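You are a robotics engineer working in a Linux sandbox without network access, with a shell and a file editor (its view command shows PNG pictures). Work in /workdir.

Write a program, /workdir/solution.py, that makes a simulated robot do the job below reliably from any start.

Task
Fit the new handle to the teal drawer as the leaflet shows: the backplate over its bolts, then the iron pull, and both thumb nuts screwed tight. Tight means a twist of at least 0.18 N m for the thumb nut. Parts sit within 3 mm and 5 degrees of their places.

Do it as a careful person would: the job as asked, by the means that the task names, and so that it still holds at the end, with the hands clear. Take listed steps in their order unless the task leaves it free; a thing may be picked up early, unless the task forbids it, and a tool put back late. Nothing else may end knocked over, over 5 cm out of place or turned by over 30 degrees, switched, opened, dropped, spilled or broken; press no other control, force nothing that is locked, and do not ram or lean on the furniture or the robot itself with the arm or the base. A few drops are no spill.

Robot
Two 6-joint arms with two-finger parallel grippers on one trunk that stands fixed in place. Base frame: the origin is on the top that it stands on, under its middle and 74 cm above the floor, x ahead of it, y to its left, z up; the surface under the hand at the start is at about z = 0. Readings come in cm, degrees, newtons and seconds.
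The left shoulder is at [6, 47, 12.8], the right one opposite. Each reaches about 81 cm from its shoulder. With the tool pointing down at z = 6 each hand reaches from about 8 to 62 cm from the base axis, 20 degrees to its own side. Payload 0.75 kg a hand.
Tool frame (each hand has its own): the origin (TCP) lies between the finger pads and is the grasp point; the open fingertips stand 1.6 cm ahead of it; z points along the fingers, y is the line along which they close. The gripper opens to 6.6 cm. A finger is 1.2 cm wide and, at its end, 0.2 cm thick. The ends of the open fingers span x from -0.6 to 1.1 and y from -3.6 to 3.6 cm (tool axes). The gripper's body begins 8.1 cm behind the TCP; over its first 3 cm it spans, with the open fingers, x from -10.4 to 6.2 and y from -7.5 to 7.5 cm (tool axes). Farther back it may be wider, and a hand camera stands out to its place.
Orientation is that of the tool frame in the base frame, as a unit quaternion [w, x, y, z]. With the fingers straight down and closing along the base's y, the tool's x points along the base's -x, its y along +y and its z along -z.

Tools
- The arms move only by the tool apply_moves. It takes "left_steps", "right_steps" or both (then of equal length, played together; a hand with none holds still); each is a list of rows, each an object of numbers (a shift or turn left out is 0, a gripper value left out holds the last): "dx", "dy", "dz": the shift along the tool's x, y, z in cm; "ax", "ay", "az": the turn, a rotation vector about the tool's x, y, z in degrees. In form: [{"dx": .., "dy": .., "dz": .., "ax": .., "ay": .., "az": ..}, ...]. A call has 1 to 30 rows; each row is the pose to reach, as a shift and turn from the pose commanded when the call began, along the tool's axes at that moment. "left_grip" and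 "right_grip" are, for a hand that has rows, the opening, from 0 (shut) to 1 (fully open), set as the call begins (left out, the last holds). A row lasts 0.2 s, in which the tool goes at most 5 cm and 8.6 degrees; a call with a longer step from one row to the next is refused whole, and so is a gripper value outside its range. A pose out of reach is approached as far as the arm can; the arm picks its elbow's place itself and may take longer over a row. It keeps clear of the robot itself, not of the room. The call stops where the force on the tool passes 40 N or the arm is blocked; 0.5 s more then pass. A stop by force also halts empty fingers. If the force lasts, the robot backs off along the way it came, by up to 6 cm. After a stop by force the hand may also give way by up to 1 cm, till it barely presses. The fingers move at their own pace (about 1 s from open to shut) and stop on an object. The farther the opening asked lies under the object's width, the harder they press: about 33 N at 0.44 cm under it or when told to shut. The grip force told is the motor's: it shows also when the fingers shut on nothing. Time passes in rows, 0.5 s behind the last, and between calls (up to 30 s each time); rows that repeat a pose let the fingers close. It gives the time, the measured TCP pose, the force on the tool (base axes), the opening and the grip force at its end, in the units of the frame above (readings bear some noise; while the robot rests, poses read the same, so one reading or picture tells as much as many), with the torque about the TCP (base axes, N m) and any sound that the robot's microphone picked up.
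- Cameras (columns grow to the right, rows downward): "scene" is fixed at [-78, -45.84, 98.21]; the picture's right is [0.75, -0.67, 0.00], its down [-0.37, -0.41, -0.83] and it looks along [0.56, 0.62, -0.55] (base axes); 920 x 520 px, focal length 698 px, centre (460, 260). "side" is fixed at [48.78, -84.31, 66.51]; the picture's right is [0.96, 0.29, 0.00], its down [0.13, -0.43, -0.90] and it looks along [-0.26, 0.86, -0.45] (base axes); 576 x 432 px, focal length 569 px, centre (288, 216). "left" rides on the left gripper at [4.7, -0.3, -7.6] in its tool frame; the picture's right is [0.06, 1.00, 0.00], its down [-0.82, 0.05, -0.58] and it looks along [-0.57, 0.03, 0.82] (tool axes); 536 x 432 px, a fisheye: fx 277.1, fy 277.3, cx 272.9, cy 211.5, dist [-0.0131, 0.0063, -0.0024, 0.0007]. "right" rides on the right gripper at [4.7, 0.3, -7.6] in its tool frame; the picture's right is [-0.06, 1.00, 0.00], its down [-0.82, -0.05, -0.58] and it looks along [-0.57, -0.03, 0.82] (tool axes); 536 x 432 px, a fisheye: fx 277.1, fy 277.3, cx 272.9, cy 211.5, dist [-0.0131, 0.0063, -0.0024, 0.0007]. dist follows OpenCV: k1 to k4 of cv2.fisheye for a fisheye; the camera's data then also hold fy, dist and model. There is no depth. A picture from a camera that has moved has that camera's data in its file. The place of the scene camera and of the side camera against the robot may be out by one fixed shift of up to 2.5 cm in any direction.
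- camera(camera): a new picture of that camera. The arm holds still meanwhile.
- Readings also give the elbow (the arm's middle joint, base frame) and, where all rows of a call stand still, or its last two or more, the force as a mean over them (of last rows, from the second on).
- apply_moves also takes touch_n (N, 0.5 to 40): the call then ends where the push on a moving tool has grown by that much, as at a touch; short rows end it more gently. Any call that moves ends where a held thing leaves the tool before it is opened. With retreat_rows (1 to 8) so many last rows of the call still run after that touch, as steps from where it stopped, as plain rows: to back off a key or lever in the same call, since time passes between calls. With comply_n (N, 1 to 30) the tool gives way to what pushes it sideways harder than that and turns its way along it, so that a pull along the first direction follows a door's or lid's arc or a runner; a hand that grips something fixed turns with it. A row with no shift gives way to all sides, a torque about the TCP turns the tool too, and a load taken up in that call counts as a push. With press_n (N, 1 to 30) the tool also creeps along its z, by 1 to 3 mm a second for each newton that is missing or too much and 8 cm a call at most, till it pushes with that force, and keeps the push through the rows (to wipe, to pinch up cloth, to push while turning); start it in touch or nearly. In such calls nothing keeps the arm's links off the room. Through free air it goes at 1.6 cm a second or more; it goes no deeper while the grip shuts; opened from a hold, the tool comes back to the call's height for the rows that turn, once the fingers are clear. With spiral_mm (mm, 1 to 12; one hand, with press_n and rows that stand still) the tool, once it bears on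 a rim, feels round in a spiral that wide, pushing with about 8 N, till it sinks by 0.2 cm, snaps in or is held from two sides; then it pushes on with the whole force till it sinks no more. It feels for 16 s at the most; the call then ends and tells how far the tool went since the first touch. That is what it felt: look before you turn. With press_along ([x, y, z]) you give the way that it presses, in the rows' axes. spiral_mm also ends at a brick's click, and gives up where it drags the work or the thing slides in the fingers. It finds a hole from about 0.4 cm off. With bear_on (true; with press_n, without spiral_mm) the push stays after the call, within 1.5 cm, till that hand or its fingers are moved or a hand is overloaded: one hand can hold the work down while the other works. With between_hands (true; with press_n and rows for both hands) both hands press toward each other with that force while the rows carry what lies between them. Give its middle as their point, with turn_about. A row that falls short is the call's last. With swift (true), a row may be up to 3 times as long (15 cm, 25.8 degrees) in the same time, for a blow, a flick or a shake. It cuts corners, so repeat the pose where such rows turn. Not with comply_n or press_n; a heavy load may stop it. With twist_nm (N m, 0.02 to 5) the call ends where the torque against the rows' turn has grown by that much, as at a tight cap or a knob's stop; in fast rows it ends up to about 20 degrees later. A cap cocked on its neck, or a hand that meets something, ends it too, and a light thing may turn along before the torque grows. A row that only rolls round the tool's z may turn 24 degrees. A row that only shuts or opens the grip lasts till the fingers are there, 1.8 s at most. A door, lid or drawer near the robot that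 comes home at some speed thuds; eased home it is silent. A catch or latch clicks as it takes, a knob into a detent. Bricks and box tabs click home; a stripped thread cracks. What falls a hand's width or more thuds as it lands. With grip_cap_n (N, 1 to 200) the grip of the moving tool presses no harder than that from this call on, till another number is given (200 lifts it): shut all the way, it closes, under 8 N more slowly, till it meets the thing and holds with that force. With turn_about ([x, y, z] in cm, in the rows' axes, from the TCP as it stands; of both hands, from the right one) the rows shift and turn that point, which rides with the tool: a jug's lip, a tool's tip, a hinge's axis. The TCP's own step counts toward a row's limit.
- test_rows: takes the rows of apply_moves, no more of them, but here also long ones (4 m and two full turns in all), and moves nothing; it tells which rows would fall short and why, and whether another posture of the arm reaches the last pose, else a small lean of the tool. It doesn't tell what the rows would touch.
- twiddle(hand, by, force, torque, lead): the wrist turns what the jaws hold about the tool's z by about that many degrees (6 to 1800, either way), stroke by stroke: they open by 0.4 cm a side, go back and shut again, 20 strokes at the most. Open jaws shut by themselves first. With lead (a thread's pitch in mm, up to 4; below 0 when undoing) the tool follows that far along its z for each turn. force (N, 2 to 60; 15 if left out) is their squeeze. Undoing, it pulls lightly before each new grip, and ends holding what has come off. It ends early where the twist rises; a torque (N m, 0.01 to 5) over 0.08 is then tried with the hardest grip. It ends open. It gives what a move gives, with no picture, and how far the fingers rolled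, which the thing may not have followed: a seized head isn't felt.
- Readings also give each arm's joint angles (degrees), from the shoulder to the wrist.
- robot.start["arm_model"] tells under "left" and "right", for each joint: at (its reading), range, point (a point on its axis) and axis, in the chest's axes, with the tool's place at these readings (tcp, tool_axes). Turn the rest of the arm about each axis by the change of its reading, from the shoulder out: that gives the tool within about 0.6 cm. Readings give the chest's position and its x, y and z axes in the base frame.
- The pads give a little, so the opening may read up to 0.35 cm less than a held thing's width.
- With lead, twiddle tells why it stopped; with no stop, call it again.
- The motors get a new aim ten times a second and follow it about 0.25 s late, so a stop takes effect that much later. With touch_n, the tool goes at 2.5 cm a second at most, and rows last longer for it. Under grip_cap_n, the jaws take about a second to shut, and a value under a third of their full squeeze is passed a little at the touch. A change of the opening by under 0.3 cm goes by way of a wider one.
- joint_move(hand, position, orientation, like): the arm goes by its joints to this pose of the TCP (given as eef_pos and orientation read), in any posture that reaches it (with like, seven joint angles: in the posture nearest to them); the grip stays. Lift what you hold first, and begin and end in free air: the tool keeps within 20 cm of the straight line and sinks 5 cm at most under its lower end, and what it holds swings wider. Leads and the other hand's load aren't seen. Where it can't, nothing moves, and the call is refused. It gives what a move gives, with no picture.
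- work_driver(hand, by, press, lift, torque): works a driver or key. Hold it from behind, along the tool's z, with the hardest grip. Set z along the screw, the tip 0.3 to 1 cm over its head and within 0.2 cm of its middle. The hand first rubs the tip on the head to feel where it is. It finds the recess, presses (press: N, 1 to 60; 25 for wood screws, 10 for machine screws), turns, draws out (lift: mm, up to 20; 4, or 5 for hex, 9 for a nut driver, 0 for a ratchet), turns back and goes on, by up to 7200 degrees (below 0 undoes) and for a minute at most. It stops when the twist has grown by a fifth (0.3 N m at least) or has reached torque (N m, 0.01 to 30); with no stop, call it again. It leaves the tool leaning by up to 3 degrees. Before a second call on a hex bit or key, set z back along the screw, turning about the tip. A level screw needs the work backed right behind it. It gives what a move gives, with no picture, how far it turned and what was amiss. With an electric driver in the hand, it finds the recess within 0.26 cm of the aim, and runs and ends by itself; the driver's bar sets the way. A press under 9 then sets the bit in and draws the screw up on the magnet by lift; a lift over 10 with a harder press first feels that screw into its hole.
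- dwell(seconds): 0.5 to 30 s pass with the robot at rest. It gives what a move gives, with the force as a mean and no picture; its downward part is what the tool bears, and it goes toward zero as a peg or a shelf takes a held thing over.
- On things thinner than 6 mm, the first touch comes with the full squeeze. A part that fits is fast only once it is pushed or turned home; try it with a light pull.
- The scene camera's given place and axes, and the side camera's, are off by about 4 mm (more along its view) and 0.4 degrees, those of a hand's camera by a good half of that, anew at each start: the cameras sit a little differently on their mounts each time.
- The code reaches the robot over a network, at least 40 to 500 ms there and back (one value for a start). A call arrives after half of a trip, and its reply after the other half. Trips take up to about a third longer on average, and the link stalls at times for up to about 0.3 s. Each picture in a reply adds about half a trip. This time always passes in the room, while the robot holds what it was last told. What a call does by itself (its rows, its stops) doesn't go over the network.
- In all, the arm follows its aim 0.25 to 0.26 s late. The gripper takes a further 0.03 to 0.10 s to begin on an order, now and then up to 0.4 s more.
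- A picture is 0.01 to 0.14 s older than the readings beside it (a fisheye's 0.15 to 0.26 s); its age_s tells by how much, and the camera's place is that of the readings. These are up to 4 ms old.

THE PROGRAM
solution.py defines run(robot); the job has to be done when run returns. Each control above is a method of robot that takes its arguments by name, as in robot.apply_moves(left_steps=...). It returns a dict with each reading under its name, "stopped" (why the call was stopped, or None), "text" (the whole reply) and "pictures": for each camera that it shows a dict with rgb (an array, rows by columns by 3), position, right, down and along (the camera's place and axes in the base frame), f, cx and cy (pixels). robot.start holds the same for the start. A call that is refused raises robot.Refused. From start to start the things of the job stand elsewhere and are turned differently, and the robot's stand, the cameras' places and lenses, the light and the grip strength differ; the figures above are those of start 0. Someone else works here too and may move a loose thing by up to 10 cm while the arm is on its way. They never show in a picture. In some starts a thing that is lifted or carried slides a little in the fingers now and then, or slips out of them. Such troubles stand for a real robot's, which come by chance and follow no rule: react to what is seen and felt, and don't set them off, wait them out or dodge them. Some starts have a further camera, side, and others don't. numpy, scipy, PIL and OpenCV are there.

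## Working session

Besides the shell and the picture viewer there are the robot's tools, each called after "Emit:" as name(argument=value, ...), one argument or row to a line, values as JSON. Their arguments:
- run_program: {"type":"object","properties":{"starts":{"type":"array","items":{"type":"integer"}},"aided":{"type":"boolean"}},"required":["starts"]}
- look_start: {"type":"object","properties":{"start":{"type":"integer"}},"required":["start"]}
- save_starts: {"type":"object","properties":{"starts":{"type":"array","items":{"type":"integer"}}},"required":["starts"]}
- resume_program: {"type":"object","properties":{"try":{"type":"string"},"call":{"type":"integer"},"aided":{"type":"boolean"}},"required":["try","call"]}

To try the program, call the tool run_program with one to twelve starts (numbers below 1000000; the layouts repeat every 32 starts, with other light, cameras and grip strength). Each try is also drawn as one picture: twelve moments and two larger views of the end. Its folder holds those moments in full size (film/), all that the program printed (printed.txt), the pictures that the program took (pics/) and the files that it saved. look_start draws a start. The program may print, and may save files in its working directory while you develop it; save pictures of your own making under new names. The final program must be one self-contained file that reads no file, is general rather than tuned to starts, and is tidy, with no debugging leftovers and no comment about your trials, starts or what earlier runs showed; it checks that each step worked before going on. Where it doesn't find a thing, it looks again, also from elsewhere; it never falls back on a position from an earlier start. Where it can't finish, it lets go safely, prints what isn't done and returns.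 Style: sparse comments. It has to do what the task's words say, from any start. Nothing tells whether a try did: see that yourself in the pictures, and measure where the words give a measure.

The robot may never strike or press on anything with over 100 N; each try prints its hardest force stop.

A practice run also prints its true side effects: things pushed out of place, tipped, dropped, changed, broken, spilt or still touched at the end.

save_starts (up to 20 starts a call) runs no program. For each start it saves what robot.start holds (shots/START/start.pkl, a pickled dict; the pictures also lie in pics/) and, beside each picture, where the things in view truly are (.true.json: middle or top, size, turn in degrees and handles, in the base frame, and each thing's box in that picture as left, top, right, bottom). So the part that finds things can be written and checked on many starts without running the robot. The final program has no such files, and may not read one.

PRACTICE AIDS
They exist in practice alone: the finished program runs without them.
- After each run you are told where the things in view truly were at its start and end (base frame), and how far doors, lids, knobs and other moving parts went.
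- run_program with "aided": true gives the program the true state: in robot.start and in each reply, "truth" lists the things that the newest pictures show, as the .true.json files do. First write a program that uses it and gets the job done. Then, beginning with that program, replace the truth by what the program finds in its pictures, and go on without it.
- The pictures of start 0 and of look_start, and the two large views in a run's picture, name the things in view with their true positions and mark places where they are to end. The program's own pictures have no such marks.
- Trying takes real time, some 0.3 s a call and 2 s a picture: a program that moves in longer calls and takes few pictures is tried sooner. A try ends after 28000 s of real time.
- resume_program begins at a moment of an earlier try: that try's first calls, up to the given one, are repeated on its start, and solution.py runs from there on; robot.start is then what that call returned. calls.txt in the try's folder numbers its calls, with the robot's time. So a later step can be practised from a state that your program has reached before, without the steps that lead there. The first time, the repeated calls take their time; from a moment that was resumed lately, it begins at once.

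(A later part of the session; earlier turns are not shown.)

```bash
cd /workdir && wc -l src/*.py && cat dev.sh && cat src/a_vision.py
```

```text
  386 src/a_vision.py
  253 src/b_kin.py
  323 src/c_room.py
  182 src/d_eyes.py
  425 src/e_job.py
   17 src/x1.py
   11 src/y_resume.py
   43 src/z_dev.py
 1640 total
#!/bin/bash
cd /workdir; ./build.sh src/a_vision.py src/b_kin.py src/c_room.py src/d_eyes.py src/e_job.py src/z_dev.py
import itertools
from dataclasses import dataclass
from typing import Callable

import cv2
import numpy as np
from scipy import ndimage as ndi
from scipy.spatial.transform import Rotation

inv, norm = np.linalg.inv, np.linalg.norm

# Lengths are in cm and angles in degrees. Poses are 4 x 4 matrices.
TOP = 14.95
SPAN = 8.0
BOLT = 1.95
TIP = 1.56
OPEN = 6.6


# ---------------------------------------------------------------- geometry

def pose(p=(0, 0, 0), r=(0, 0, 0)):
    T = np.eye(4)
    T[:3, :3] = cv2.Rodrigues(np.radians(np.asarray(r, float)))[0]
    T[:3, 3] = p
    return T


def turn(x=0.0, y=0.0, z=0.0):
    return pose(r=(x, y, z))


def twist(v):
    return pose(v[:3], v[3:6])


def untwist(T):
    return np.r_[T[:3, 3], Rotation.from_matrix(T[:3, :3]).as_rotvec(degrees=True)]


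def apply(T, P):
    return np.asarray(P, float) @ T[:3, :3].T + T[:3, 3]


def apply_each(T, P):
    return P @ np.swapaxes(T[..., :3, :3], -1, -2) + T[..., None, :3, 3]


def up(z):
    return pose((0, 0, z))


def adjoint(T):
    A = np.zeros((6, 6))
    A[:3, :3] = A[3:, 3:] = T[:3, :3]
    A[:3, 3:] = np.radians(np.cross(T[:3, 3], T[:3, :3].T).T)
    return A


def unit(v):
    return v / (norm(v, axis=-1, keepdims=True) + 1e-12)


def yaw_of(T):
    return np.degrees(np.arctan2(T[1, 0], T[0, 0]))


def tilt_of(T):
    return np.degrees(np.arccos(np.clip(T[2, 2], -1, 1)))


def wrap(a):
    return (a + 180) % 360 - 180


def spread(*sigma):
    return np.diag(np.square(np.repeat(np.asarray(sigma, float), 6 // len(sigma))))


# ------------------------------------------------------------------ shapes

def prism(corners, low, high):
    return np.array([(x, y, z) for x, y in corners for z in (low, high)], float)


def lathe(profile, T=np.eye(4), n=24):
    a = np.linspace(0, 2 * np.pi, n, endpoint=False)
    return apply(T, np.vstack([np.c_[r * np.cos(a), r * np.sin(a), 0 * a + z] for r, z in profile]))


def mirrored(corners):
    return [(x, s * y) for x, y in corners for s in (1, -1)]


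class Shape:
    """A union of convex pieces, with round through holes (x, radius, low, high) and round creases (radius, z)."""

    def __init__(self, pieces, holes=(), creases=(), sharp_above=-99):
        self.pieces, self.holes, self.creases, self.sharp_above = pieces, holes, creases, sharp_above

    def moved(self, T):
        return Shape([apply(T, V) for V in self.pieces])

    def hulls(self, eye):
        for V in self.pieces:
            D = unit(V - eye)
            w = unit(unit(D.max(0) + D.min(0)) + unit(np.clip(eye, V.min(0), V.max(0)) - eye))
            u = unit(np.cross(w, np.eye(3)[np.argmin(abs(w))]))
            flat = np.c_[D @ u, D @ np.cross(w, u)] / np.maximum(D @ w, 0.02)[:, None]
            yield V[cv2.convexHull(flat.astype(np.float32), returnPoints=False)[:, 0]]

    @staticmethod
    def walk(hull, eye, step):
        ahead = np.roll(hull, -1, 0)
        length = norm(unit(ahead - eye) - unit(hull - eye), axis=1)
        ends = np.cumsum(length)
        n = max(12, int(ends[-1] / step))
        at = (np.arange(n) + 0.5) * ends[-1] / n
        k = np.searchsorted(ends, at)
        t = 1 - (ends[k] - at) / length[k]
        a, b = (1 - t) / norm(hull[k] - eye, axis=1), t / norm(ahead[k] - eye, axis=1)
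        return hull[k] + (b / (a + b))[:, None] * (ahead - hull)[k], unit(ahead - hull)[k]

    def outline(self, eye, step):
        """Points of the silhouette seen from eye, and their outward directions."""
        hulls = list(self.hulls(eye))
        walls = [unit(np.cross(H - eye, np.roll(H, -1, 0) - eye)) for H in hulls]
        points, outward = [], []

        def covers(P, slack):
            return np.array([(unit(P - eye) @ W.T).min(1) > slack for W in walls])

        for i, H in enumerate(hulls):
            P, along = self.walk(H, eye, step)
            free = ~np.delete(covers(P, -0.004), i, 0).any(0) & (P[:, 2] > self.sharp_above)
            points.append(P[free])
            outward.append(unit(np.cross(along, P - eye))[free])
        for x, r, low, high in self.holes:
            rim = lathe([(1, 0)], n=20)
            near, far = (high, low) if eye[2] > low else (low, high)
            for z, other in ((near, far), (far, near)):
                P = rim * r + [x, 0, z]
                Q = P + (P - eye) * (other - z) / (z - eye[2])
                free = (np.hypot(Q[:, 0] - x, Q[:, 1]) < r) & (covers(P, 0).sum(0) < 2)
                points.append(P[free])
                outward.append(-rim[free])
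        for r, z in self.creases:
            rim = lathe([(1, 0)], n=int(2 * np.pi * r / norm(eye) / step) + 1)
            rim = rim[(unit(eye - rim * r - [0, 0, z]) * rim).sum(1) > 0.012 * norm(eye)]
            points.append(rim * r + [0, 0, z])
            outward.append(rim)
        return np.vstack(points), np.vstack(outward)


def both_ends(pieces):
    return [V * [s, 1, 1] for V in pieces for s in (1, -1)]


BAR = 3.27
FRONT = Shape([np.vstack([prism(mirrored([(16 - i, 5.6 - i), (i - 16, 5.6 - i)]), -1.6, z)
                          for i, z in ((0, -0.17), (0.05, -0.05), (0.17, 0))])], sharp_above=-0.5)
CHIPS = np.array([(-2.41, -3.07, 0), (-0.64, 3.07, 0), (15.16, -0.58, 0), (-13.88, 0.73, 0), (6.2, 1.19, 0),
                  (11.28, -4.28, 0), (1.04, -5.11, 0), (-9.76, -0.7, 0), (-11.38, 4.71, 0), (-15.29, -3.3, 0),
                  (1.29, 2.81, 0), (-15.11, 1.03, 0), (3.98, 0.83, 0), (13.86, 2.25, 0), (0.84, -2.15, 0),
                  (-5.62, 2.9, 0), (-8.41, 3.16, 0), (-10.49, 2.06, 0)])
BOLTS = Shape(both_ends([lathe([(0.3, 0), (0.3, BOLT - 0.08), (0.22, BOLT)], pose((SPAN, 0, 0)), 12)]))
PLATE = Shape([prism(mirrored([(10.8, 0.7), (9.4, 2), (-9.4, 2), (-10.8, 0.7)]), 0, 0.4)],
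              [(s * SPAN, 0.35, 0, 0.4) for s in (1, -1)])
PULL = Shape([lathe([(0.42, -3.3), (0.7, -2.8), (0.7, 2.8), (0.42, 3.3)], pose((0, 0, BAR), (0, 90, 0)))]
             + both_ends([prism(mirrored([(9.2, 0.5), (8, 1.2), (4.1, 0.8), (3.6, 0.4)]), 0, 0.4),
                          np.vstack([lathe([(0.42, 0)], pose(p), 12) for p in ((4.25, 0, 0.4), (3.95, 0, 2.5))]),
                          np.vstack([lathe([(0.42, 0)], pose(p, (0, a, 0)), 12) for p, a in
                                     (((3.95, 0, 2.5), 0), ((3.7, 0, 3.05), -45), ((3.2, 0, BAR), -90))])]),
             [(s * SPAN, 0.35, 0, 0.4) for s in (1, -1)])
NUT = Shape([lathe([(0.75, 0), (1.28, 0.57), (1.28, 1.38), (0.8, 1.53), (0.2, 1.6)], n=36)], creases=[(1.24, 1.39)])


def fingers(width):
    blade = [(0.84, 0.02, TIP), (-0.155, 0.02, TIP), (0.84, 0.2, TIP), (2.0, 2.0, -3.6), (-2.13, 0.52, -4.6)]
    root = prism([(2.8, 1.2), (2.8, 6), (-2.4, 0.6), (-2.4, 6)], -7, -4.2)
    pieces = [(np.array(V) + [0, width / 2, 0]) * [1, s, 1] for V in (blade, root) for s in (1, -1)]
    return Shape(pieces, sharp_above=-1.8)


# ---------------------------------------------------------------- pictures

def sample(image, uv):
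    if not len(uv):
        return np.zeros(uv.shape[:-1])
    flat = np.asarray(uv, np.float32).reshape(len(uv), -1, 2)
    return cv2.remap(image, flat[..., 0], flat[..., 1], cv2.INTER_LINEAR).reshape(uv.shape[:-1] + image.shape[2:])


class View:
    def __init__(self, picture):
        self.rgb = np.asarray(picture["rgb"], np.float32)
        self.r, self.g, self.b = cv2.split(self.rgb)
        self.f = np.array([picture["f"], picture.get("fy", picture["f"])])
        self.c = np.array([picture["cx"], picture["cy"]])
        self.k = picture["dist"] if picture.get("model") == "fisheye" else None
        u, _, vt = np.linalg.svd(np.c_[picture["right"], picture["down"], picture["along"]])
        self.T = pose(picture["position"])
        self.T[:3, :3] = u @ vt
        self.clear = np.zeros(self.r.shape, np.float32)
        self.clear[1:-1, 1:-1] = 1
        if self.k is not None:
            y, x = np.indices(self.r.shape)
            self.clear *= np.hypot(x - self.c[0], y - self.c[1]) < 1.04 * self.f[0]

    def bend(self, t):
        return t * (1 + sum(k * t ** (2 * i + 2) for i, k in enumerate(self.k)))

    def pixels(self, P):
        if self.k is None:
            return P[..., :2] / np.maximum(P[..., 2:], 1e-3) * self.f + self.c
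        r = np.hypot(P[..., 0], P[..., 1]) + 1e-9
        return P[..., :2] * (self.bend(np.minimum(np.arctan2(r, P[..., 2]), 1.7)) / r)[..., None] * self.f + self.c

    def rays(self, uv):
        m = (np.asarray(uv, float) - self.c) / self.f
        r = norm(m, axis=-1, keepdims=True) + 1e-9
        t = np.arctan(r) if self.k is None else r
        for _ in range(0 if self.k is None else 4):
            t = t - self.bend(t) + r
        return np.concatenate([m * np.sin(t) / r, np.cos(t)], -1)

    def cover(self, shape, C, margin=0):
        """Mask of the pixels that a shape at pose C in the camera's frame takes up."""
        mask = np.zeros(self.r.shape, np.uint8)
        eye = inv(C)[:3, 3]
        for H in shape.hulls(eye):
            uv = self.pixels(apply(C, shape.walk(H, eye, 2 / self.f[0])[0]))
            cv2.fillPoly(mask, [np.round(uv * 8).astype(np.int32)], 1, shift=3)
        if margin:
            mask = cv2.dilate(mask, cv2.getStructuringElement(cv2.MORPH_ELLIPSE, (2 * margin + 1,) * 2))
        return mask.astype(np.float32)


class Fit:
    """Pose C of a shape in the camera's frame, from the edges where a channel of `image` falls off outward.

    The prior and the resulting covariance are over a twist in the shape's own frame. `riders` are further
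    (shape, image, clear) that move with it; `swell` is how many pixels its outline shows inside the true one.
    """

    def __init__(self, view, shape, image, C, prior, reaches, clear=None, marks=None, least=3.0, step=4.0,
                 begin=None, riders=()):
        self.view = view
        layers = [(shape, image, view.clear if clear is None else clear), *riders]
        size = 6 + len(layers)
        weight, x = np.eye(size) / 0.5 ** 2, np.zeros(size)
        weight[:6, :6] = inv(prior)
        if begin is not None:
            x[:6] = untwist(inv(C) @ begin)
        for reach in reaches:
            self.C = C @ twist(x)
            edges = [self.edges(*layer, reach, least, step) for layer in layers]
            P, normal, found, strong = map(np.concatenate, zip(*edges))
            owner = np.repeat(np.eye(len(layers)), [len(e[0]) for e in edges], 0)
            self.seen = len(P)
            P, normal, found, owner = P[strong], normal[strong], found[strong], owner[strong]
            if marks and reach <= 6:
                M, uv = marks(self.C)
                P, found = np.vstack([P, M, M]), np.vstack([found, uv, uv])
                normal = np.vstack([normal, np.repeat(np.eye(2), len(M), 0)])
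                owner = np.vstack([owner, np.zeros((2 * len(M), len(layers)))])
            edge = owner.any(1)
            noise = np.where(edge, max(1.2, reach / 2) * (2 - owner[:, 0]), 0.4)

            def misfit(x):
                return ((view.pixels(apply(C @ twist(x), P)) - found) * normal).sum(1) + owner @ x[6:]

            for width in (1, 0.6, 0.4, 0.3, 0.25):
                r = misfit(x)
                J = np.array([(misfit(x + d) - r) / 1e-3 for d in np.eye(size) * 1e-3]).T
                w = 1 / (1 + (r / max(0.8, width * reach)) ** 2) ** 2 / noise ** 2
                info = J.T @ (w[:, None] * J) + weight
                x = x - np.linalg.solve(info, J.T @ (w * r) + weight @ x)
        r = misfit(x)
        self.C, self.shift, self.swell, self.cov = C @ twist(x), x[:6], x[6], inv(info)[:6, :6]
        self.good = int((abs(r[edge]) < 1.2).sum())
        self.marks = int((abs(r[~edge]) < 1.0).sum()) // 2
        self.share = self.good / max(self.seen, 1)

    def edges(self, shape, image, clear, reach, least, step):
        view = self.view
        P, out = shape.outline(inv(self.C)[:3, 3], step / view.f[0])
        uv = view.pixels(apply(self.C, P))
        along = np.cross(out, unit(P - inv(self.C)[:3, 3]))
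        on_rim = (out[:, 2] == 0)[:, None]
        along = np.where(on_rim, np.cross(out, [0, 0, 1]), along)
        normal = unit(view.pixels(apply(self.C, P + 0.01 * along)) - uv)[:, ::-1] * [1, -1]
        normal *= np.sign(((view.pixels(apply(self.C, P + 0.01 * out)) - uv) * normal).sum(1))[:, None]
        s = np.arange(-reach - 3, reach + 3.1, 0.5)
        line = uv[:, None] + s[None, :, None] * normal[:, None]
        slope = -2 * ndi.gaussian_filter1d(sample(image, line), 1.6, axis=1, order=1, mode="nearest")
        slope = np.atleast_3d(slope).max(2)
        usable = ndi.minimum_filter1d(sample(clear, line), 7, axis=1) > 0.99
        peak = slope >= ndi.maximum_filter1d(slope, 3, axis=1)
        score = slope * usable * peak * (abs(s) <= reach) * (1 - 0.4 * (s / reach) ** 2)
        k = np.clip(score.argmax(1), 1, len(s) - 2)
        a, b, c = (slope[np.arange(len(k)), k + d] for d in (-1, 0, 1))
        at = s[k] + 0.25 * (a - c) / np.minimum(a - 2 * b + c, -1e-6)
        strong = score.max(1) > least
        keep = usable[:, len(s) // 2]
        return P[keep], normal[keep], (uv + at[:, None] * normal)[keep], strong[keep]


def likeliest(view, shape, image, C, prior, clear, depth):
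    """Of poses drawn from the prior, the one with the highest values just inside its outline and the lowest outside."""
    P, out = shape.outline(inv(C)[:3, 3], 7 / view.f[0])
    draws = np.random.default_rng(0).standard_normal((1200, 6)) @ np.linalg.cholesky(prior).T
    best = np.zeros((1, 6))
    for scale in (1.4, 0.6, 0.3, 0.15):
        x = best[np.arange(len(draws)) % len(best)] + scale * draws
        T = C @ np.array([twist(v) for v in x])
        inner, outer = (view.pixels(apply_each(T, P + s * depth * max(scale, 0.3) * out)) for s in (-1, 1))
        score = ((sample(image, inner) - sample(image, outer)) * sample(clear, inner) * sample(clear, outer)).sum(1)
        best = x[np.argsort(-score)[:10]]
    return C @ twist(best[0])


def chips(view, C, clear):
    """Middles of the paint chips on the drawer's front, in its frame."""
    cell = 0.05
    x, y = np.meshgrid(np.arange(-16, 16, cell), np.arange(-5.6, 5.6, cell))
    grid = np.stack([x, y, 0 * x], -1)
    uv = view.pixels(apply(C, grid))
    teal = cv2.GaussianBlur(sample((view.g + view.b) / 2 - 0.7 * view.r, uv), (0, 0), 1.2)
    paint = cv2.blur(cv2.morphologyEx(teal, cv2.MORPH_CLOSE, np.ones((25, 25))), (9, 9))
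    bare = 1 - teal / np.maximum(paint, 10)
    hidden = ndi.maximum_filter(sample(clear, uv) < 0.99, 5, mode="constant", cval=1)
    labels, _ = ndi.label(bare > 0.22)
    found = []
    for i, box in enumerate(ndi.find_objects(labels)):
        blob = labels[box] == i + 1
        peak = bare[box][blob].max()
        if peak > 0.36 and blob.sum() < 600 and not hidden[box][blob].any():
            w = np.clip(bare[box] - 0.2, 0, None) * blob
            found.append(np.tensordot(w, grid[box], 2) / w.sum())
    return np.array(found).reshape(-1, 3)


def match(view, image, shape, rest, middle, radius, yaws, floor, cell=0.25, ring=0.8, count=1, clear=None):
    """Likeliest places of a shape that rests on a level, as (score, pose)."""
    clear = view.clear if clear is None else clear
    pieces = [apply(rest, V) for V in shape.pieces]
    half = int((max(norm(V[:, :2], axis=1).max() for V in pieces) + ring) / cell) + 1
    n = int(radius / cell)
    x, y = np.meshgrid(*[m + np.arange(-n - half, n + half + 1) * cell for m in middle[:2]])
    heights = np.array([V[:, 2].max() - 0.4 for V in pieces])
    upper = heights > heights.min() + 1.5
    layers = []
    for chosen in (upper, ~upper):
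        if chosen.any():
            uv = view.pixels(apply(inv(view.T), np.stack([x, y, 0 * x + heights[chosen].mean() + 0.2], -1)))
            seen, value = sample(clear, uv), sample(image, uv)
            layers.append(([V for V, c in zip(pieces, chosen) if c], seen, seen * value, seen * value ** 2))
    disc = cv2.getStructuringElement(cv2.MORPH_ELLIPSE, (2 * int(ring / cell) + 1,) * 2)
    best, best_yaw = np.full((2 * n + 1,) * 2, -1.0), np.zeros((2 * n + 1,) * 2)
    for yaw in yaws:
        sums, area = 0, 0
        for group, seen, value, square in layers:
            inside = np.zeros((2 * half + 1,) * 2, np.uint8)
            for V in group:
                corners = np.round((apply(turn(z=yaw), V)[:, :2] / cell + half) * 8).astype(np.int32)
                cv2.fillConvexPoly(inside, cv2.convexHull(corners), 1, shift=3)
            whole, inside = cv2.dilate(inside, disc).astype(np.float32), inside.astype(np.float32)
            area += inside.sum()
            sums = sums + np.array([cv2.matchTemplate(a, b, cv2.TM_CCORR) for a, b in (
                (seen, inside), (seen, whole), (value, inside), (value, whole), (square, whole))], float)
        n_in, n_all, s_in, s_all, s_sq = sums
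        n_all = np.maximum(n_all, 1)
        part, mean = np.clip(n_in / n_all, 0.02, 0.98), s_all / n_all
        variance = np.maximum(s_sq / n_all - mean ** 2, 0) + floor ** 2
        score = (s_in - n_in * mean) / n_all / np.sqrt(part * (1 - part) * variance)
        score *= np.clip(n_in / area / 0.6, 0, 1) ** 0.5
        best_yaw[score > best] = yaw
        best = np.maximum(best, score)
    found = []
    for _ in range(count):
        i, j = np.unravel_index(best.argmax(), best.shape)
        place = (x[i + half, j + half], y[i + half, j + half], 0)
        found.append((best[i, j], pose(place, (0, 0, best_yaw[i, j])) @ rest))
        cv2.circle(best, (int(j), int(i)), int(2.4 / cell), -1, -1)
    return found
```

```bash
cd /workdir && cat src/b_kin.py
```

```text
from a_vision import *  #DEV


# -------------------------------------------------------------- kinematics

def grasp_pose(p, heading, pitch=0.0, roll=0.0):
    """Tool pose with the fingers down; heading is where its camera faces, pitch leans the fingers that way."""
    return pose(p, (0, 0, heading)) @ turn(x=roll) @ turn(y=180 - pitch)


class Linkage:
    """Joints: swing, shoulder, elbow, forearm roll, wrist bend, tool roll."""

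    def __init__(self, start, side):
        model = start["arm_model"][side]
        real = [0, 1, 3, 4, 5, 6]
        points, axes = np.array(model["point"])[real], np.array(model["axis"])[real]
        self.shoulder = points[1] + start["chest position"]
        self.upper, self.fore = norm(points[2] - points[1]), norm(points[4] - points[2])
        self.hand = norm(model["tcp"] - points[4])
        T = pose(np.add(model["tcp"], start["chest position"]))
        T[:3, :3] = np.array(model["tool_axes"]).T
        q = self.angles(T)
        self.sign = np.sign((self.frames(q)[2] * axes).sum(1))
        self.zero = q - self.sign * np.array(model["at"])[real]
        limits = np.sort(self.zero[:, None] + self.sign[:, None] * np.array(model["range"])[real], axis=1)
        self.low = np.maximum(limits[:, 0] + 5, [-150, -90, 22, -80, 20, -145])
        self.high = np.minimum(limits[:, 1] - 5, [150, 100, 148, 80, 125, 145])

    def angles(self, T):
        x, y, z = np.moveaxis(T[..., :3, 3] - self.hand * T[..., :3, 2] - self.shoulder, -1, 0)
        a, b = self.upper, self.fore
        bend = np.arccos(np.clip((x * x + y * y + z * z - a * a - b * b) / (2 * a * b), -1, 1))
        lift = np.arctan2(z, np.hypot(x, y)) + np.arctan2(b * np.sin(bend), a + b * np.cos(bend))
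        q = np.degrees(np.stack([np.arctan2(y, x), np.pi / 2 - lift, bend] + [0 * x] * 3, -1))
        M = np.swapaxes(self.tool(q)[..., :3, :3], -1, -2) @ T[..., :3, :3]
        wrist = [np.arctan2(M[..., 1, 2], M[..., 0, 2]), np.arccos(np.clip(M[..., 2, 2], -1, 1)),
                 np.arctan2(M[..., 2, 1], -M[..., 2, 0])]
        q[..., 3:] = np.degrees(np.stack(wrist, -1))
        return q

    def frames(self, q):
        """Tool pose, and a point on each joint's axis with that axis; q may hold many postures."""
        q = np.radians(q)
        T, points, axes = np.tile(pose(self.shoulder), q.shape[:-1] + (1, 1)), [], []
        for j, length in enumerate((0, self.upper, self.fore, 0, self.hand, 0)):
            a, b, axis = (0, 1, 2) if j in (0, 3, 5) else (2, 0, 1)
            points.append(T[..., :3, 3].copy())
            axes.append(T[..., :3, axis].copy())
            c, s = np.cos(q[..., j, None]), np.sin(q[..., j, None])
            T[..., a], T[..., b] = c * T[..., a] + s * T[..., b], c * T[..., b] - s * T[..., a]
            T[..., 3] += length * T[..., 2]
        return T, np.array(points), np.array(axes)

    def tool(self, q):
        return self.frames(q)[0]

    def jacobian(self, q):
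        """Twist in the tool's frame for each degree of each joint."""
        T, points, axes = self.frames(q)
        return np.vstack([T[:3, :3].T @ np.radians(np.cross(axes, T[:3, 3] - points)).T, T[:3, :3].T @ axes.T])

    def allows(self, q):
        return ((q >= self.low) & (q <= self.high)).all(-1)


# -------------------------------------------------------------------- arms

PLAY = np.array([0.18, 0.62, 0.32, 0.2, 0.18, 0.22])
SAG = np.array([0, -1.1, -0.45, 0, 0, 0])


class Trouble(Exception):
    """A step went wrong and may be tried again."""


class Arm:
    """One arm. Poses are true ones: the readings corrected by `error` (six joint offsets, camera mount).

    `lag` is how far the commanded joints lie beyond the read ones; `hold` is the load's pose in the tool.
    """

    def __init__(self, robot, side, error):
        self.robot, self.side, self.error = robot, side, error
        self.links = Linkage(robot.start, side)
        self.sign = np.sign(self.links.shoulder[1])
        self.lag = SAG.copy()
        self.load, self.hold, self.taken = None, None, None
        self.calibrated, self.finger_fits = False, 0
        self.read(robot.start)
        self.lens = View(robot.start["pictures"][side])
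        self.rated_mount = inv(self.links.tool(self.q)) @ self.lens.T

    def read(self, reply):
        links, (w, *xyz) = self.links, reply[self.side + "_orientation"]
        T = pose(reply[self.side + "_eef_pos"], Rotation.from_quat([*xyz, w]).as_rotvec(degrees=True))
        joints = links.zero + links.sign * np.delete(reply[self.side + "_joint angles"], 2)
        weight = np.array([5, 5, 5, 0.5, 0.5, 0.5])
        J = links.jacobian(joints) * weight[:, None]
        self.q = joints + np.linalg.solve(J.T @ J + np.eye(6), J.T @ (weight * untwist(inv(links.tool(joints)) @ T)))
        self.width = reply[self.side + "_gripper_width"]
        self.torque = -T[:3, 2] @ reply[self.side + "_torque"]

    def call(self, tool, aim, **arguments):
        reply = getattr(self.robot, tool)(**arguments)
        self.read(reply)
        self.lag = SAG.copy() if reply["stopped"] else aim - self.q
        if self.load and abs(self.width - self.load.kind.width) > 0.6:
            part, self.load = self.load, None
            part.pose, part.last = None, (self.tool @ self.hold)[:3, 3]
            raise Trouble(f"the {part.kind.name} is not in the fingers")
        if reply["stopped"] and "twist_nm" not in arguments:
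            raise Trouble(reply["stopped"])
        return not reply["stopped"]

    @property
    def tool(self):
        return self.links.tool(self.q + self.error[:6])

    @property
    def mount(self):
        return self.rated_mount @ twist(self.error[6:])

    @property
    def camera(self):
        return self.tool @ self.mount

    def angles(self, T):
        return self.links.angles(T) - self.error[:6]

    def posture(self, T, slack=0):
        """Joint angles that come nearest to T."""
        links = self.links
        low, high = links.low - slack, links.high + slack
        far, near = abs(links.upper + links.fore * np.exp(1j * np.radians([low[2], high[2]] + self.error[2])))
        wrist = T[..., :3, 3] - links.hand * T[..., :3, 2] - links.shoulder
        T = T.copy()
        T[..., :3, 3] += unit(wrist) * np.clip(norm(wrist, axis=-1, keepdims=True), near, far) - wrist
        return np.clip(self.angles(T), low, high)

    def send(self, aims, width=None, **options):
        rows = [untwist(T) for T in inv(self.links.tool(self.q + self.lag)) @ self.links.tool(np.array(aims))]
        options[self.side + "_steps"] = [dict(zip(("dx", "dy", "dz", "ax", "ay", "az"), r.tolist())) for r in rows]
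        if width is not None:
            options[self.side + "_grip"] = float(np.clip(width / OPEN, 0, 1))
        return self.call("apply_moves", aims[-1], **options)

    def follow(self, postures, pace, rest=0, **options):
        """Go through the postures, commanding each joint ahead by its sag and by the play of its friction."""
        postures = np.vstack([self.q, postures])
        lead = SAG + PLAY * np.tanh(np.diff(postures, axis=0) / 0.1)
        aims, last = [], self.q + self.lag
        for q in postures + np.vstack([lead[0], lead]):
            T = self.links.tool(np.linspace(last, q, 9))
            steps = np.array([untwist(inv(a) @ b) for a, b in zip(T, T[1:])])
            n = int(8 * max(norm(steps[:, :3], axis=1).max() / pace, norm(steps[:, 3:], axis=1).max() / 7.5)) + 1
            aims += list(np.linspace(last, q, n + 1)[1:])
            last = q
        aims += [last] * rest
        for some in np.array_split(np.array(aims), (len(aims) + 21) // 22):
            self.send(some, **options)

    def slide(self, T, pace=1.0, **options):
        begin = self.tool
        way = untwist(inv(begin) @ T)
        line = np.array([begin @ twist(way * t) for t in np.linspace(0, 1, int(norm(way[:3]) / 1.5) + 2)[1:]])
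        self.follow(self.posture(line, 4), pace, **options)

    def trim_lag(self, was):
        """After a move in free air the lag is known, which keeps its reckoning from drifting."""
        moved = abs(self.q - was) > 0.1 + 0.3 * PLAY
        self.lag += 0.5 * moved * (SAG + PLAY * np.sign(self.q - was) - self.lag)

    def settle(self, T, within, frame=np.eye(4), tries=8):
        """Creep to T till the miss, as a twist of `frame` in the tool, is within bounds; few joints move at a time."""
        within = np.asarray(within, float)
        for left in range(tries, -1, -1):
            miss = untwist(inv(self.tool @ frame) @ T @ frame) / within
            if abs(miss).max() < 1 or not left or abs(self.lag - SAG).max() > 2.2:
                return abs(miss).max()
            J = adjoint(inv(frame)) @ self.links.jacobian(self.q) / within[:, None]
            choices = []
            for bits in range(1, 64):
                A = J * (bits >> np.arange(6) & 1)
                step = np.linalg.solve(A.T @ A + 0.05 * np.eye(6), A.T @ miss)
                choices.append((norm(miss - A @ step) ** 2 + norm(0.05 * A) ** 2 + 0.05 * step @ step, step))
            step = min(choices, key=lambda c: c[0])[1]
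            slack, was = self.lag - SAG, self.q
            push = np.sign(step) * np.maximum(0.85 * PLAY, slack * np.sign(step))
            aim = was + 0.9 * step + SAG + np.where(step != 0, push, np.clip(slack, -0.7 * PLAY, 0.7 * PLAY))
            self.send(np.linspace(was + self.lag, aim, int(abs(aim - was - self.lag).sum() / 7) + 2)[1:])

    def roll(self, stance, to, rest=0, **options):
        begin = self.q[5] + self.lag[5]
        angles = list(np.linspace(begin, to, int(abs(to - begin) / 22) + 2)[1:]) + [to] * rest
        return self.send([np.r_[stance[:5], angle] for angle in [begin] + angles], **options)

    def grip(self, width, force=200):
        self.send([self.q + self.lag] * 3, width, grip_cap_n=force)

    def pinch(self, kind, force=200):
        self.grip(0, force)
        if abs(self.width - kind.width) > 0.4:
            raise Trouble(f"the fingers missed the {kind.name}")

    def look(self):
        self.call("dwell", self.q + self.lag, seconds=0.5)
        view = View(self.robot.camera(camera=self.side)["pictures"][self.side])
        view.T = self.camera
        view.clear = self.unhidden(self.width)
        return view

    def unhidden(self, width):
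        return self.lens.clear * (1 - self.lens.cover(fingers(width), inv(self.mount), 4 if self.finger_fits else 12))


class Belief:
    """Kalman filter over both arms' errors and the drawer's pose."""

    SLOTS = {"left": slice(0, 12), "right": slice(12, 24)}

    def __init__(self):
        self.x = np.zeros(30)
        self.P = np.diag(np.square([1.0, 0.5, 0.6, 2.8, 1.6, 3.0, 0.25, 0.22, 0.4, 0.2, 0.15, 0.1] * 2 + [1] * 6))
        self.base = None

    @property
    def drawer(self):
        return self.base @ twist(self.x[24:])

    def place_drawer(self, T):
        self.base, self.x[24:], self.P[24:], self.P[:, 24:] = T, 0, 0, 0
        self.P[24:, 24:] = spread(2.5, 2.5, 0.02, 0.03, 0.03, 5)

    def loosen_drawer(self, by=1):
        self.P[24:, 24:] += by ** 2 * spread(0.2, 0.2, 0, 0, 0, 0.7)

    def expect(self, arm, drawer):
        """Pose of the drawer, or else of the tool, in the arm's camera, with its Jacobian and covariance."""
        H, first = np.zeros((6, 30)), self.SLOTS[arm.side].start
        C = inv(arm.camera) @ self.drawer if drawer else inv(arm.mount)
        to_thing = adjoint(inv(arm.mount @ C))
        H[:, first + 6:first + 12] = -adjoint(inv(C))
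        if drawer:
            H[:, first:first + 6] = -to_thing @ arm.links.jacobian(arm.q + arm.error[:6])
            H[:, 24:] = np.eye(6)
        return C, H, H @ self.P @ H.T + to_thing @ spread(0.05, 0.2) @ to_thing.T * (1 if drawer else 0.15)

    def absorb(self, H, S, fit):
        gain = self.P @ H.T @ inv(S)
        self.x += gain @ fit.shift
        self.P -= gain @ (S - fit.cov) @ gain.T
        self.P = (self.P + self.P.T) / 2
```

```bash
cd /workdir && cat src/c_room.py
```

```text
from b_kin import *  #DEV


# ------------------------------------------------------------------- parts

def white(view):
    return np.minimum(view.r, view.b)


def grey(view):
    return view.b - 1.5 * view.r


def dark(view):
    return -view.g


def yellow(view):
    return (view.r + view.g) / 2 - view.b


def golden(view):
    return 100 * yellow(view) / (yellow(view) + 2 * view.b + 22)


def brass(view):
    return 2 * np.clip(golden(view), 5, 40)


def teal(view):
    return np.clip((view.g - view.r) / (view.g + view.r + 20), -0.02, 0.08)


@dataclass(eq=False)
class Kind:
    name: str
    shape: Shape
    on_table: Callable
    on_drawer: Callable
    edges: tuple
    edges_held: tuple
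    width: float
    openings: tuple
    grip_height: float
    depths: tuple
    seat: float
    turns: tuple
    shifts: tuple
    rolls: tuple

    def __post_init__(self):
        corners = np.vstack(self.shape.pieces)
        self.low, self.high = corners.min(0), corners.max(0)
        self.points = lattice(self.low, self.high)
        self.turns = np.array([turn(z=a) for a in self.turns])
        self.holes = np.array([(hole[0], 0, 0) for hole in self.shape.holes] or [(0, 0, 0)], float)
        leans = list(itertools.product(self.shifts, (0, -12, 12, -24, 24, -35, 35), self.rolls))
        self.grasps = np.array([grasp_pose((x, y, self.grip_height), 0, pitch, roll)
                                @ pose((-0.25, 0, self.depths[1] - TIP + self.width / 2 * abs(np.radians(roll))))
                                for (x, y), pitch, roll in leans])
        self.awkward = np.array([x * x + 2 * y * y + (pitch / 15) ** 2 + 7 * (roll / max(self.rolls)) ** 2
                                 for (x, y), pitch, roll in leans])

    def image(self, view, held=False):
        return np.dstack([feature(view) for feature in (self.edges_held if held else self.edges)]).squeeze()


@dataclass(eq=False)
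class Part:
    kind: Kind
    pose: np.ndarray = None
    last: np.ndarray = None
    fitted: np.ndarray = None


def lattice(low, high, step=2.0):
    axes = [np.linspace(a, b, int(np.ceil((b - a) / step)) + 1) for a, b in zip(low, high)]
    P = np.stack(np.meshgrid(*axes), -1).reshape(-1, 3)
    return P[((P == low) | (P == high)).any(1)]


BACKPLATE = Kind("backplate", PLATE, white, white, (white,), (white,), width=3.9, openings=(6.6, 5.2), grip_height=0.2,
                 depths=(0.1, 0.55), seat=0.0, turns=(0, 180), rolls=(0, -6, 6, -12, 12),
                 shifts=tuple(itertools.product((0, -1.6, 1.6), (0, -0.8, 0.8))))
HANDLE = Kind("pull", PULL, grey, dark, (grey, dark), (dark,), width=1.3, openings=(3.6, 2.6), grip_height=BAR,
              depths=(0.3, 1.2), seat=0.4, turns=(0, 180), rolls=(0, -12, 12, -24, 24, -36, 36),
              shifts=((0, 0), (-1.5, 0), (1.5, 0)))
THUMB_NUT = Kind("thumb nut", NUT, brass, brass, (yellow, golden), (yellow, golden), width=2.5, openings=(4.4, 3.5),
                 grip_height=1.05, depths=(0.2, 0.85), seat=0.9, turns=range(0, 360, 20), rolls=(0, -6, 6, -12, 12),
                 shifts=((0, 0),))


# -------------------------------------------------------------------- room

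def hand_points(width):
    """Points on the gripper's body, and on its fingertips, in the tool's frame."""
    h = width / 2
    finger = [lattice((-0.2 - 0.35 * d, h, TIP - d), (0.9 + 0.27 * d, h + 0.25 + 0.33 * d, TIP - d), 2.5)
              for d in (0, 1.5, 3, 4.5, 6)]
    finger = [np.vstack([P, P * [1, -1, 1]]) for P in finger]
    body = [lattice((-3, -7.5, -9.5), (3, 7.5, -6.2)), lattice((4, -1.1, -8.6), (6.2, 1.1, -6.6), 2.2),
            lattice((-10.4, -2.5, -12.1), (-4.4, 2.5, -8.1))]
    return np.vstack(body + finger[2:]), np.vstack(finger[:2])


class Box:
    def __init__(self, low, high, T=np.eye(4)):
        self.inward, self.half = inv(T @ pose(np.add(low, high) / 2)), np.subtract(high, low) / 2

    def distance(self, P):
        d = abs(apply(self.inward, P)) - self.half
        return norm(np.maximum(d, 0), axis=-1) + np.minimum(d.max(-1), 0)

    def gap(self, clouds):
        """Least distance of each cloud of points; those far off get only a lower bound."""
        middle = clouds.mean(1)
        gap = self.distance(middle) - norm(clouds[0] - middle[0], axis=1).max()
        gap[gap < 7] = self.distance(clouds[gap < 7]).min(1)
        return gap

    def hides(self, eye, P):
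        origin = apply(self.inward, eye)
        ray = apply(self.inward, P) - origin + 1e-9
        a, b = (-self.half - origin) / ray, (self.half - origin) / ray
        return np.maximum(np.minimum(a, b).max(-1), 0) < np.minimum(np.maximum(a, b).min(-1), 1)


class Room:
    """What the arms must keep clear of, and the choice of grasps and ways that do so."""

    def __init__(self, belief, arms, parts):
        self.belief, self.arms, self.parts = belief, arms, parts
        self.leaflet, self.rest = None, None
        self.robot = [Box((-3, -3, 0), (3, 3, 90), turn(y=-15)), Box((-5, -5, 0), (5, 5, 6))]
        for arm in arms:
            foot = pose((arm.links.shoulder[0] - 2, arm.links.shoulder[1], 0))
            self.robot += [Box((-9, -9, 0), (9, 9, 3), foot), Box((-6, -6, 0), (6, 6, 17), foot)]

    def drawer_box(self):
        return Box((-16, -5.6, -TOP), (16, 5.6, 0), self.belief.drawer)

    def in_sight(self):
        boxes = self.robot + ([] if self.belief.base is None else [self.drawer_box()])
        return boxes + ([] if self.leaflet is None else [Box((-0.3, -21.5, -1), (0.5, 21.5, 33), self.leaflet)])

    def borders(self):
        """Other things line the work area, so keep within what the job takes up."""
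        used = np.vstack([(0, 0, 0)] + [apply(p.pose, p.kind.points) for p in self.parts if p.pose is not None])
        far = max(used[:, 0].max() + 2, 43 if self.leaflet is None else 52)
        return [Box((0, -90, -5), (20, 90, 33), pose((far, 0, 0), (0, 35, 0))),
                Box((22, max(used[:, 1].max() + 5, 53), 0), (80, 120, 24)),
                Box((18, -120, 0), (80, min(used[:, 1].min() - 4, -20), 3.6))]

    def loose(self, but):
        boxes = [Box(p.kind.low, p.kind.high, p.pose) for p in self.parts
                 if p is not but and p.pose is not None and p.fitted is None]
        if self.rest is not None and not (but and but.kind is BACKPLATE):
            boxes.append(Box((-8, -2.8, -1.4), (8, 2.8, 0), self.rest))
        return boxes

    def fittings(self):
        if self.belief.base is None:
            return []
        bar = [Box((-3.2, -0.7, 0), (3.2, 0.7, 4.4), self.belief.drawer) for p in self.parts
               if p.kind is HANDLE and p.fitted is not None]
        return bar + [Box((-9, -0.5, 0), (9, 0.5, 2.2), self.belief.drawer)]

    def floor(self, p):
        return TOP if self.belief.base is not None and self.drawer_box().distance([*p[:2], 1]) < 0 else 0.0

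    def clearance(self, arm, q, width, part=None, cargo=None):
        T, joints, _ = arm.links.frames(q + arm.error[:6])
        body, tips = hand_points(width)
        if cargo is not None:
            body = np.vstack([body, tips, cargo])
        body, tips = apply_each(T, body), apply_each(T, tips)
        links = np.concatenate([np.linspace(joints[2], joints[4], 9, axis=1),
                                np.linspace(joints[4], T[:, :3, 3], 7, axis=1)[:, 1:4]], 1)
        gaps = [body[..., 2].min(1)]
        for box in self.in_sight() + self.borders():
            gaps += [box.gap(body), box.distance(links).min(1) - 3.8]
        for box in self.loose(part):
            gaps += [box.gap(body), box.gap(tips) + 0.7]
        return np.min(gaps + [box.gap(body) for box in self.fittings()], 0)

    def cost(self, arm, T, width, part=None, backs=(0, 3, 6, 9)):
        """How poorly the arm can stand at each tool pose of T and back away from it; infinite where it cannot."""
        flat = T.reshape(-1, 4, 4)
        q = arm.angles(flat)
        cost = (np.maximum(42 - q[:, 2], 0) / 10) ** 2 + (q[:, 5] / 140) ** 4
        gap = np.where(arm.links.allows(q) & arm.links.allows(arm.angles(up(3) @ flat)), 2.0, 0.0)
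        for back in backs:
            live = gap > 0.3
            if live.any():
                q = arm.posture(flat[live] @ up(-back))
                gap[live] = np.minimum(gap[live], self.clearance(arm, q, width, part))
        return np.where(gap > 0.3, cost + 4 * (2 - gap) ** 2, np.inf).reshape(T.shape[:-2])

    def put_costs(self, arm, part, sites, grasps):
        """Cost of setting the part on each site (rows) with each grasp (columns), and the best turn for it.

        A nut is judged against its bolt well only from steeply above.
        """
        T = (np.array(sites)[:, None] @ part.kind.turns)[:, :, None] @ grasps
        cost = self.cost(arm, T, part.kind.openings[1], part, (0, 6))
        if part.kind is THUMB_NUT:
            pitch = np.degrees(np.arcsin(np.clip(-T[..., 2, 0], 0, 1)))
            on_bolt = np.array(sites)[:, 2, 3, None, None] > TOP + 1
            cost += np.where(on_bolt, np.where(pitch < 19, (pitch / 5) ** 2, np.inf), 0)
        return cost.min(1), cost.argmin(1)

    def take_options(self, arm, part):
        """Cost, tool pose in the part's frame and opening of the best way to take the part with each grasp."""
        kind, options = part.kind, []
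        for extra, width in enumerate(kind.openings):
            G = kind.turns[:, None] @ kind.grasps
            T = part.pose @ G
            sunk = self.floor(part.pose[:3, 3]) + 0.05 - apply_each(T, hand_points(width)[1])[..., 2].min(-1)
            back = np.maximum(sunk, 0) / np.maximum(-T[..., 2, 2], 0.1)
            G[..., 3] -= back[..., None] * G[..., 2]
            aside = abs(inv(G) @ [0, 0, kind.grip_height, 1])[..., 1]
            fits = (back <= kind.depths[1] - kind.depths[0]) & (aside + kind.width / 2 + 0.35 < width / 2)
            options += zip(np.where(fits, self.cost(arm, part.pose @ G, width, part) + extra, np.inf), G,
                           itertools.repeat(width))
        costs, poses, widths = map(np.array, zip(*options))
        best = costs.argmin(0)
        return costs.min(0) + kind.awkward, poses[best, np.arange(len(best))], widths[best]

    def halfway_sites(self, part, goals):
        """Free places to set the part down for a new grasp, and the cost from each of them on to a goal."""
        kind, D = part.kind, self.belief.drawer
        yaws = (0,) if kind is THUMB_NUT else (0, 45, 90, 135)
        sites = np.array([pose((x, y, 0), (0, 0, yaw)) for x in range(10, 42, 4) for y in range(-10, 44, 4)
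                          for yaw in yaws])
        clouds = apply_each(sites, kind.points)
        gap = np.min([box.gap(clouds) for box in self.in_sight() + self.borders() + self.loose(None)], 0)
        sites = list(sites[gap > 3])
        if kind is THUMB_NUT:
            sites += [D @ pose((x, 0, 0)) for x in (-13.4, 13.4)]
        sites = np.array(sites).reshape(-1, 4, 4)
        plain = abs(kind.grasps[:, 1, 2]) + abs(kind.grasps[:, 1, 3]) < 0.01
        onward = np.full(len(sites), np.inf)
        for arm in self.arms:
            last = self.put_costs(arm, part, goals, kind.grasps[plain])[0].min(0) + kind.awkward[plain]
            some = np.argsort(last)[:3]
            first = self.put_costs(arm, part, sites, kind.grasps[plain][some])[0]
            onward = np.minimum(onward, (first + last[some]).min(1))
        return sites[onward < np.inf], onward[onward < np.inf] + (10 if kind is THUMB_NUT else 20)

    def plan_grasp(self, part, goals):
        """The arm, grasp and opening that bring the part to a goal most easily, if need be by a halfway site."""
        takes = {arm: self.take_options(arm, part) for arm in self.arms}

        def best(sites, onward, count):
            plans = []
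            for arm, (costs, grasps, widths) in takes.items():
                some = [i for i in np.argsort(costs)[:count] if costs[i] < np.inf]
                if some and len(sites):
                    put = (self.put_costs(arm, part, sites, grasps[some])[0] + onward).min(0)
                    plans += [(costs[i] + c, arm, grasps[i], widths[i]) for i, c in zip(some, put)]
            return min(plans, key=lambda plan: plan[0], default=(np.inf,))

        plan = best(goals, 0, None)
        if plan[0] > 12:
            sites, onward = self.halfway_sites(part, goals)
            plan = min(plan, best(sites, onward[:, None], 10), key=lambda plan: plan[0])
        if plan[0] == np.inf:
            raise Trouble(f"no hand can take the {part.kind.name} where it lies")
        return plan

    def plan_site(self, arm, goals):
        """Where to bring what the arm holds: the index of a goal or None, and the part's pose there."""
        part, grasp = arm.load, inv(arm.hold)[None]
        cost, turns = self.put_costs(arm, part, goals, grasp)
        if cost.min() < np.inf:
            i = cost.argmin()
            return i, goals[i] @ part.kind.turns[turns[i, 0]]
        sites, onward = self.halfway_sites(part, goals)
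        cost, turns = self.put_costs(arm, part, sites, grasp)
        if not np.isfinite(cost).any():
            return None, part.pose
        i = (cost[:, 0] + onward).argmin()
        return None, sites[i] @ part.kind.turns[turns[i, 0]]

    def route(self, arm, T):
        """Postures that lead to T: up as far as needed, across by the joints, and down."""
        def rise(T):
            way = arm.posture(np.array([up(z) @ T for z in range(0, 36, 4)]))
            gaps = self.clearance(arm, way, arm.width, arm.load, cargo)
            return list(way[np.cumprod(gaps >= min(gaps[0] - 0.2, 0.8)) > 0])

        def gap(*qs):
            way = np.vstack([np.linspace(a, b, int(abs(b - a).max() / 2.5) + 2) for a, b in zip(qs, qs[1:])])
            return self.clearance(arm, way, arm.width, arm.load, cargo).min()

        cargo = apply(arm.hold, arm.load.kind.points) if arm.load else np.zeros((0, 3))
        out, down = rise(arm.tool), rise(T)
        pairs = sorted(itertools.product(range(len(out)), range(len(down))), key=sum)
        hub = arm.posture(grasp_pose((24, 26 * arm.sign, 33), 0))
        for margin, via in ((3, []), (1.5, []), (1.5, [hub]), (0.5, [hub])):
            for i, j in pairs:
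                if gap(out[i], *via, down[j]) > margin:
                    return out[1:i + 1] + via + down[j::-1]
        raise Trouble("there is no clear way for the arm")

    def viewpoint(self, arms, points, distances, used=()):
        """The arm and tool pose from which most of the points are seen, away from the places in `used`."""
        plans = []
        for arm in arms:
            T = np.array([grasp_pose(points.mean(0), heading, pitch) @ pose([0.17 * d, 0, -d] - arm.mount[:3, 3])
                          for heading in range(0, 360, 15) for pitch in (-30, -10, 10, 30, 45, 58) for d in distances])
            cost = self.cost(arm, T, OPEN, backs=(0, -3))
            clear = arm.unhidden(OPEN)
            for c, tool in zip(cost[cost < np.inf], T[cost < np.inf]):
                eye = (tool @ arm.mount)[:3, 3]
                seen = sample(clear, arm.lens.pixels(apply(inv(tool @ arm.mount), points)))
                seen *= ~np.any([box.hides(eye, points + [0, 0, 0.3]) for box in self.in_sight()], 0)
                sight = eye - points.mean(0)
                c += 30 * (1 - seen.mean()) + 15 * (1 - unit(sight)[2]) + 0.25 * norm(sight)
                plans.append((c + sum(max(0, 12 - norm(eye - p)) for p in used), arm, tool))
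        if not plans:
            raise Trouble("no hand gets near enough to look")
        return min(plans, key=lambda plan: plan[0])[1:]
```

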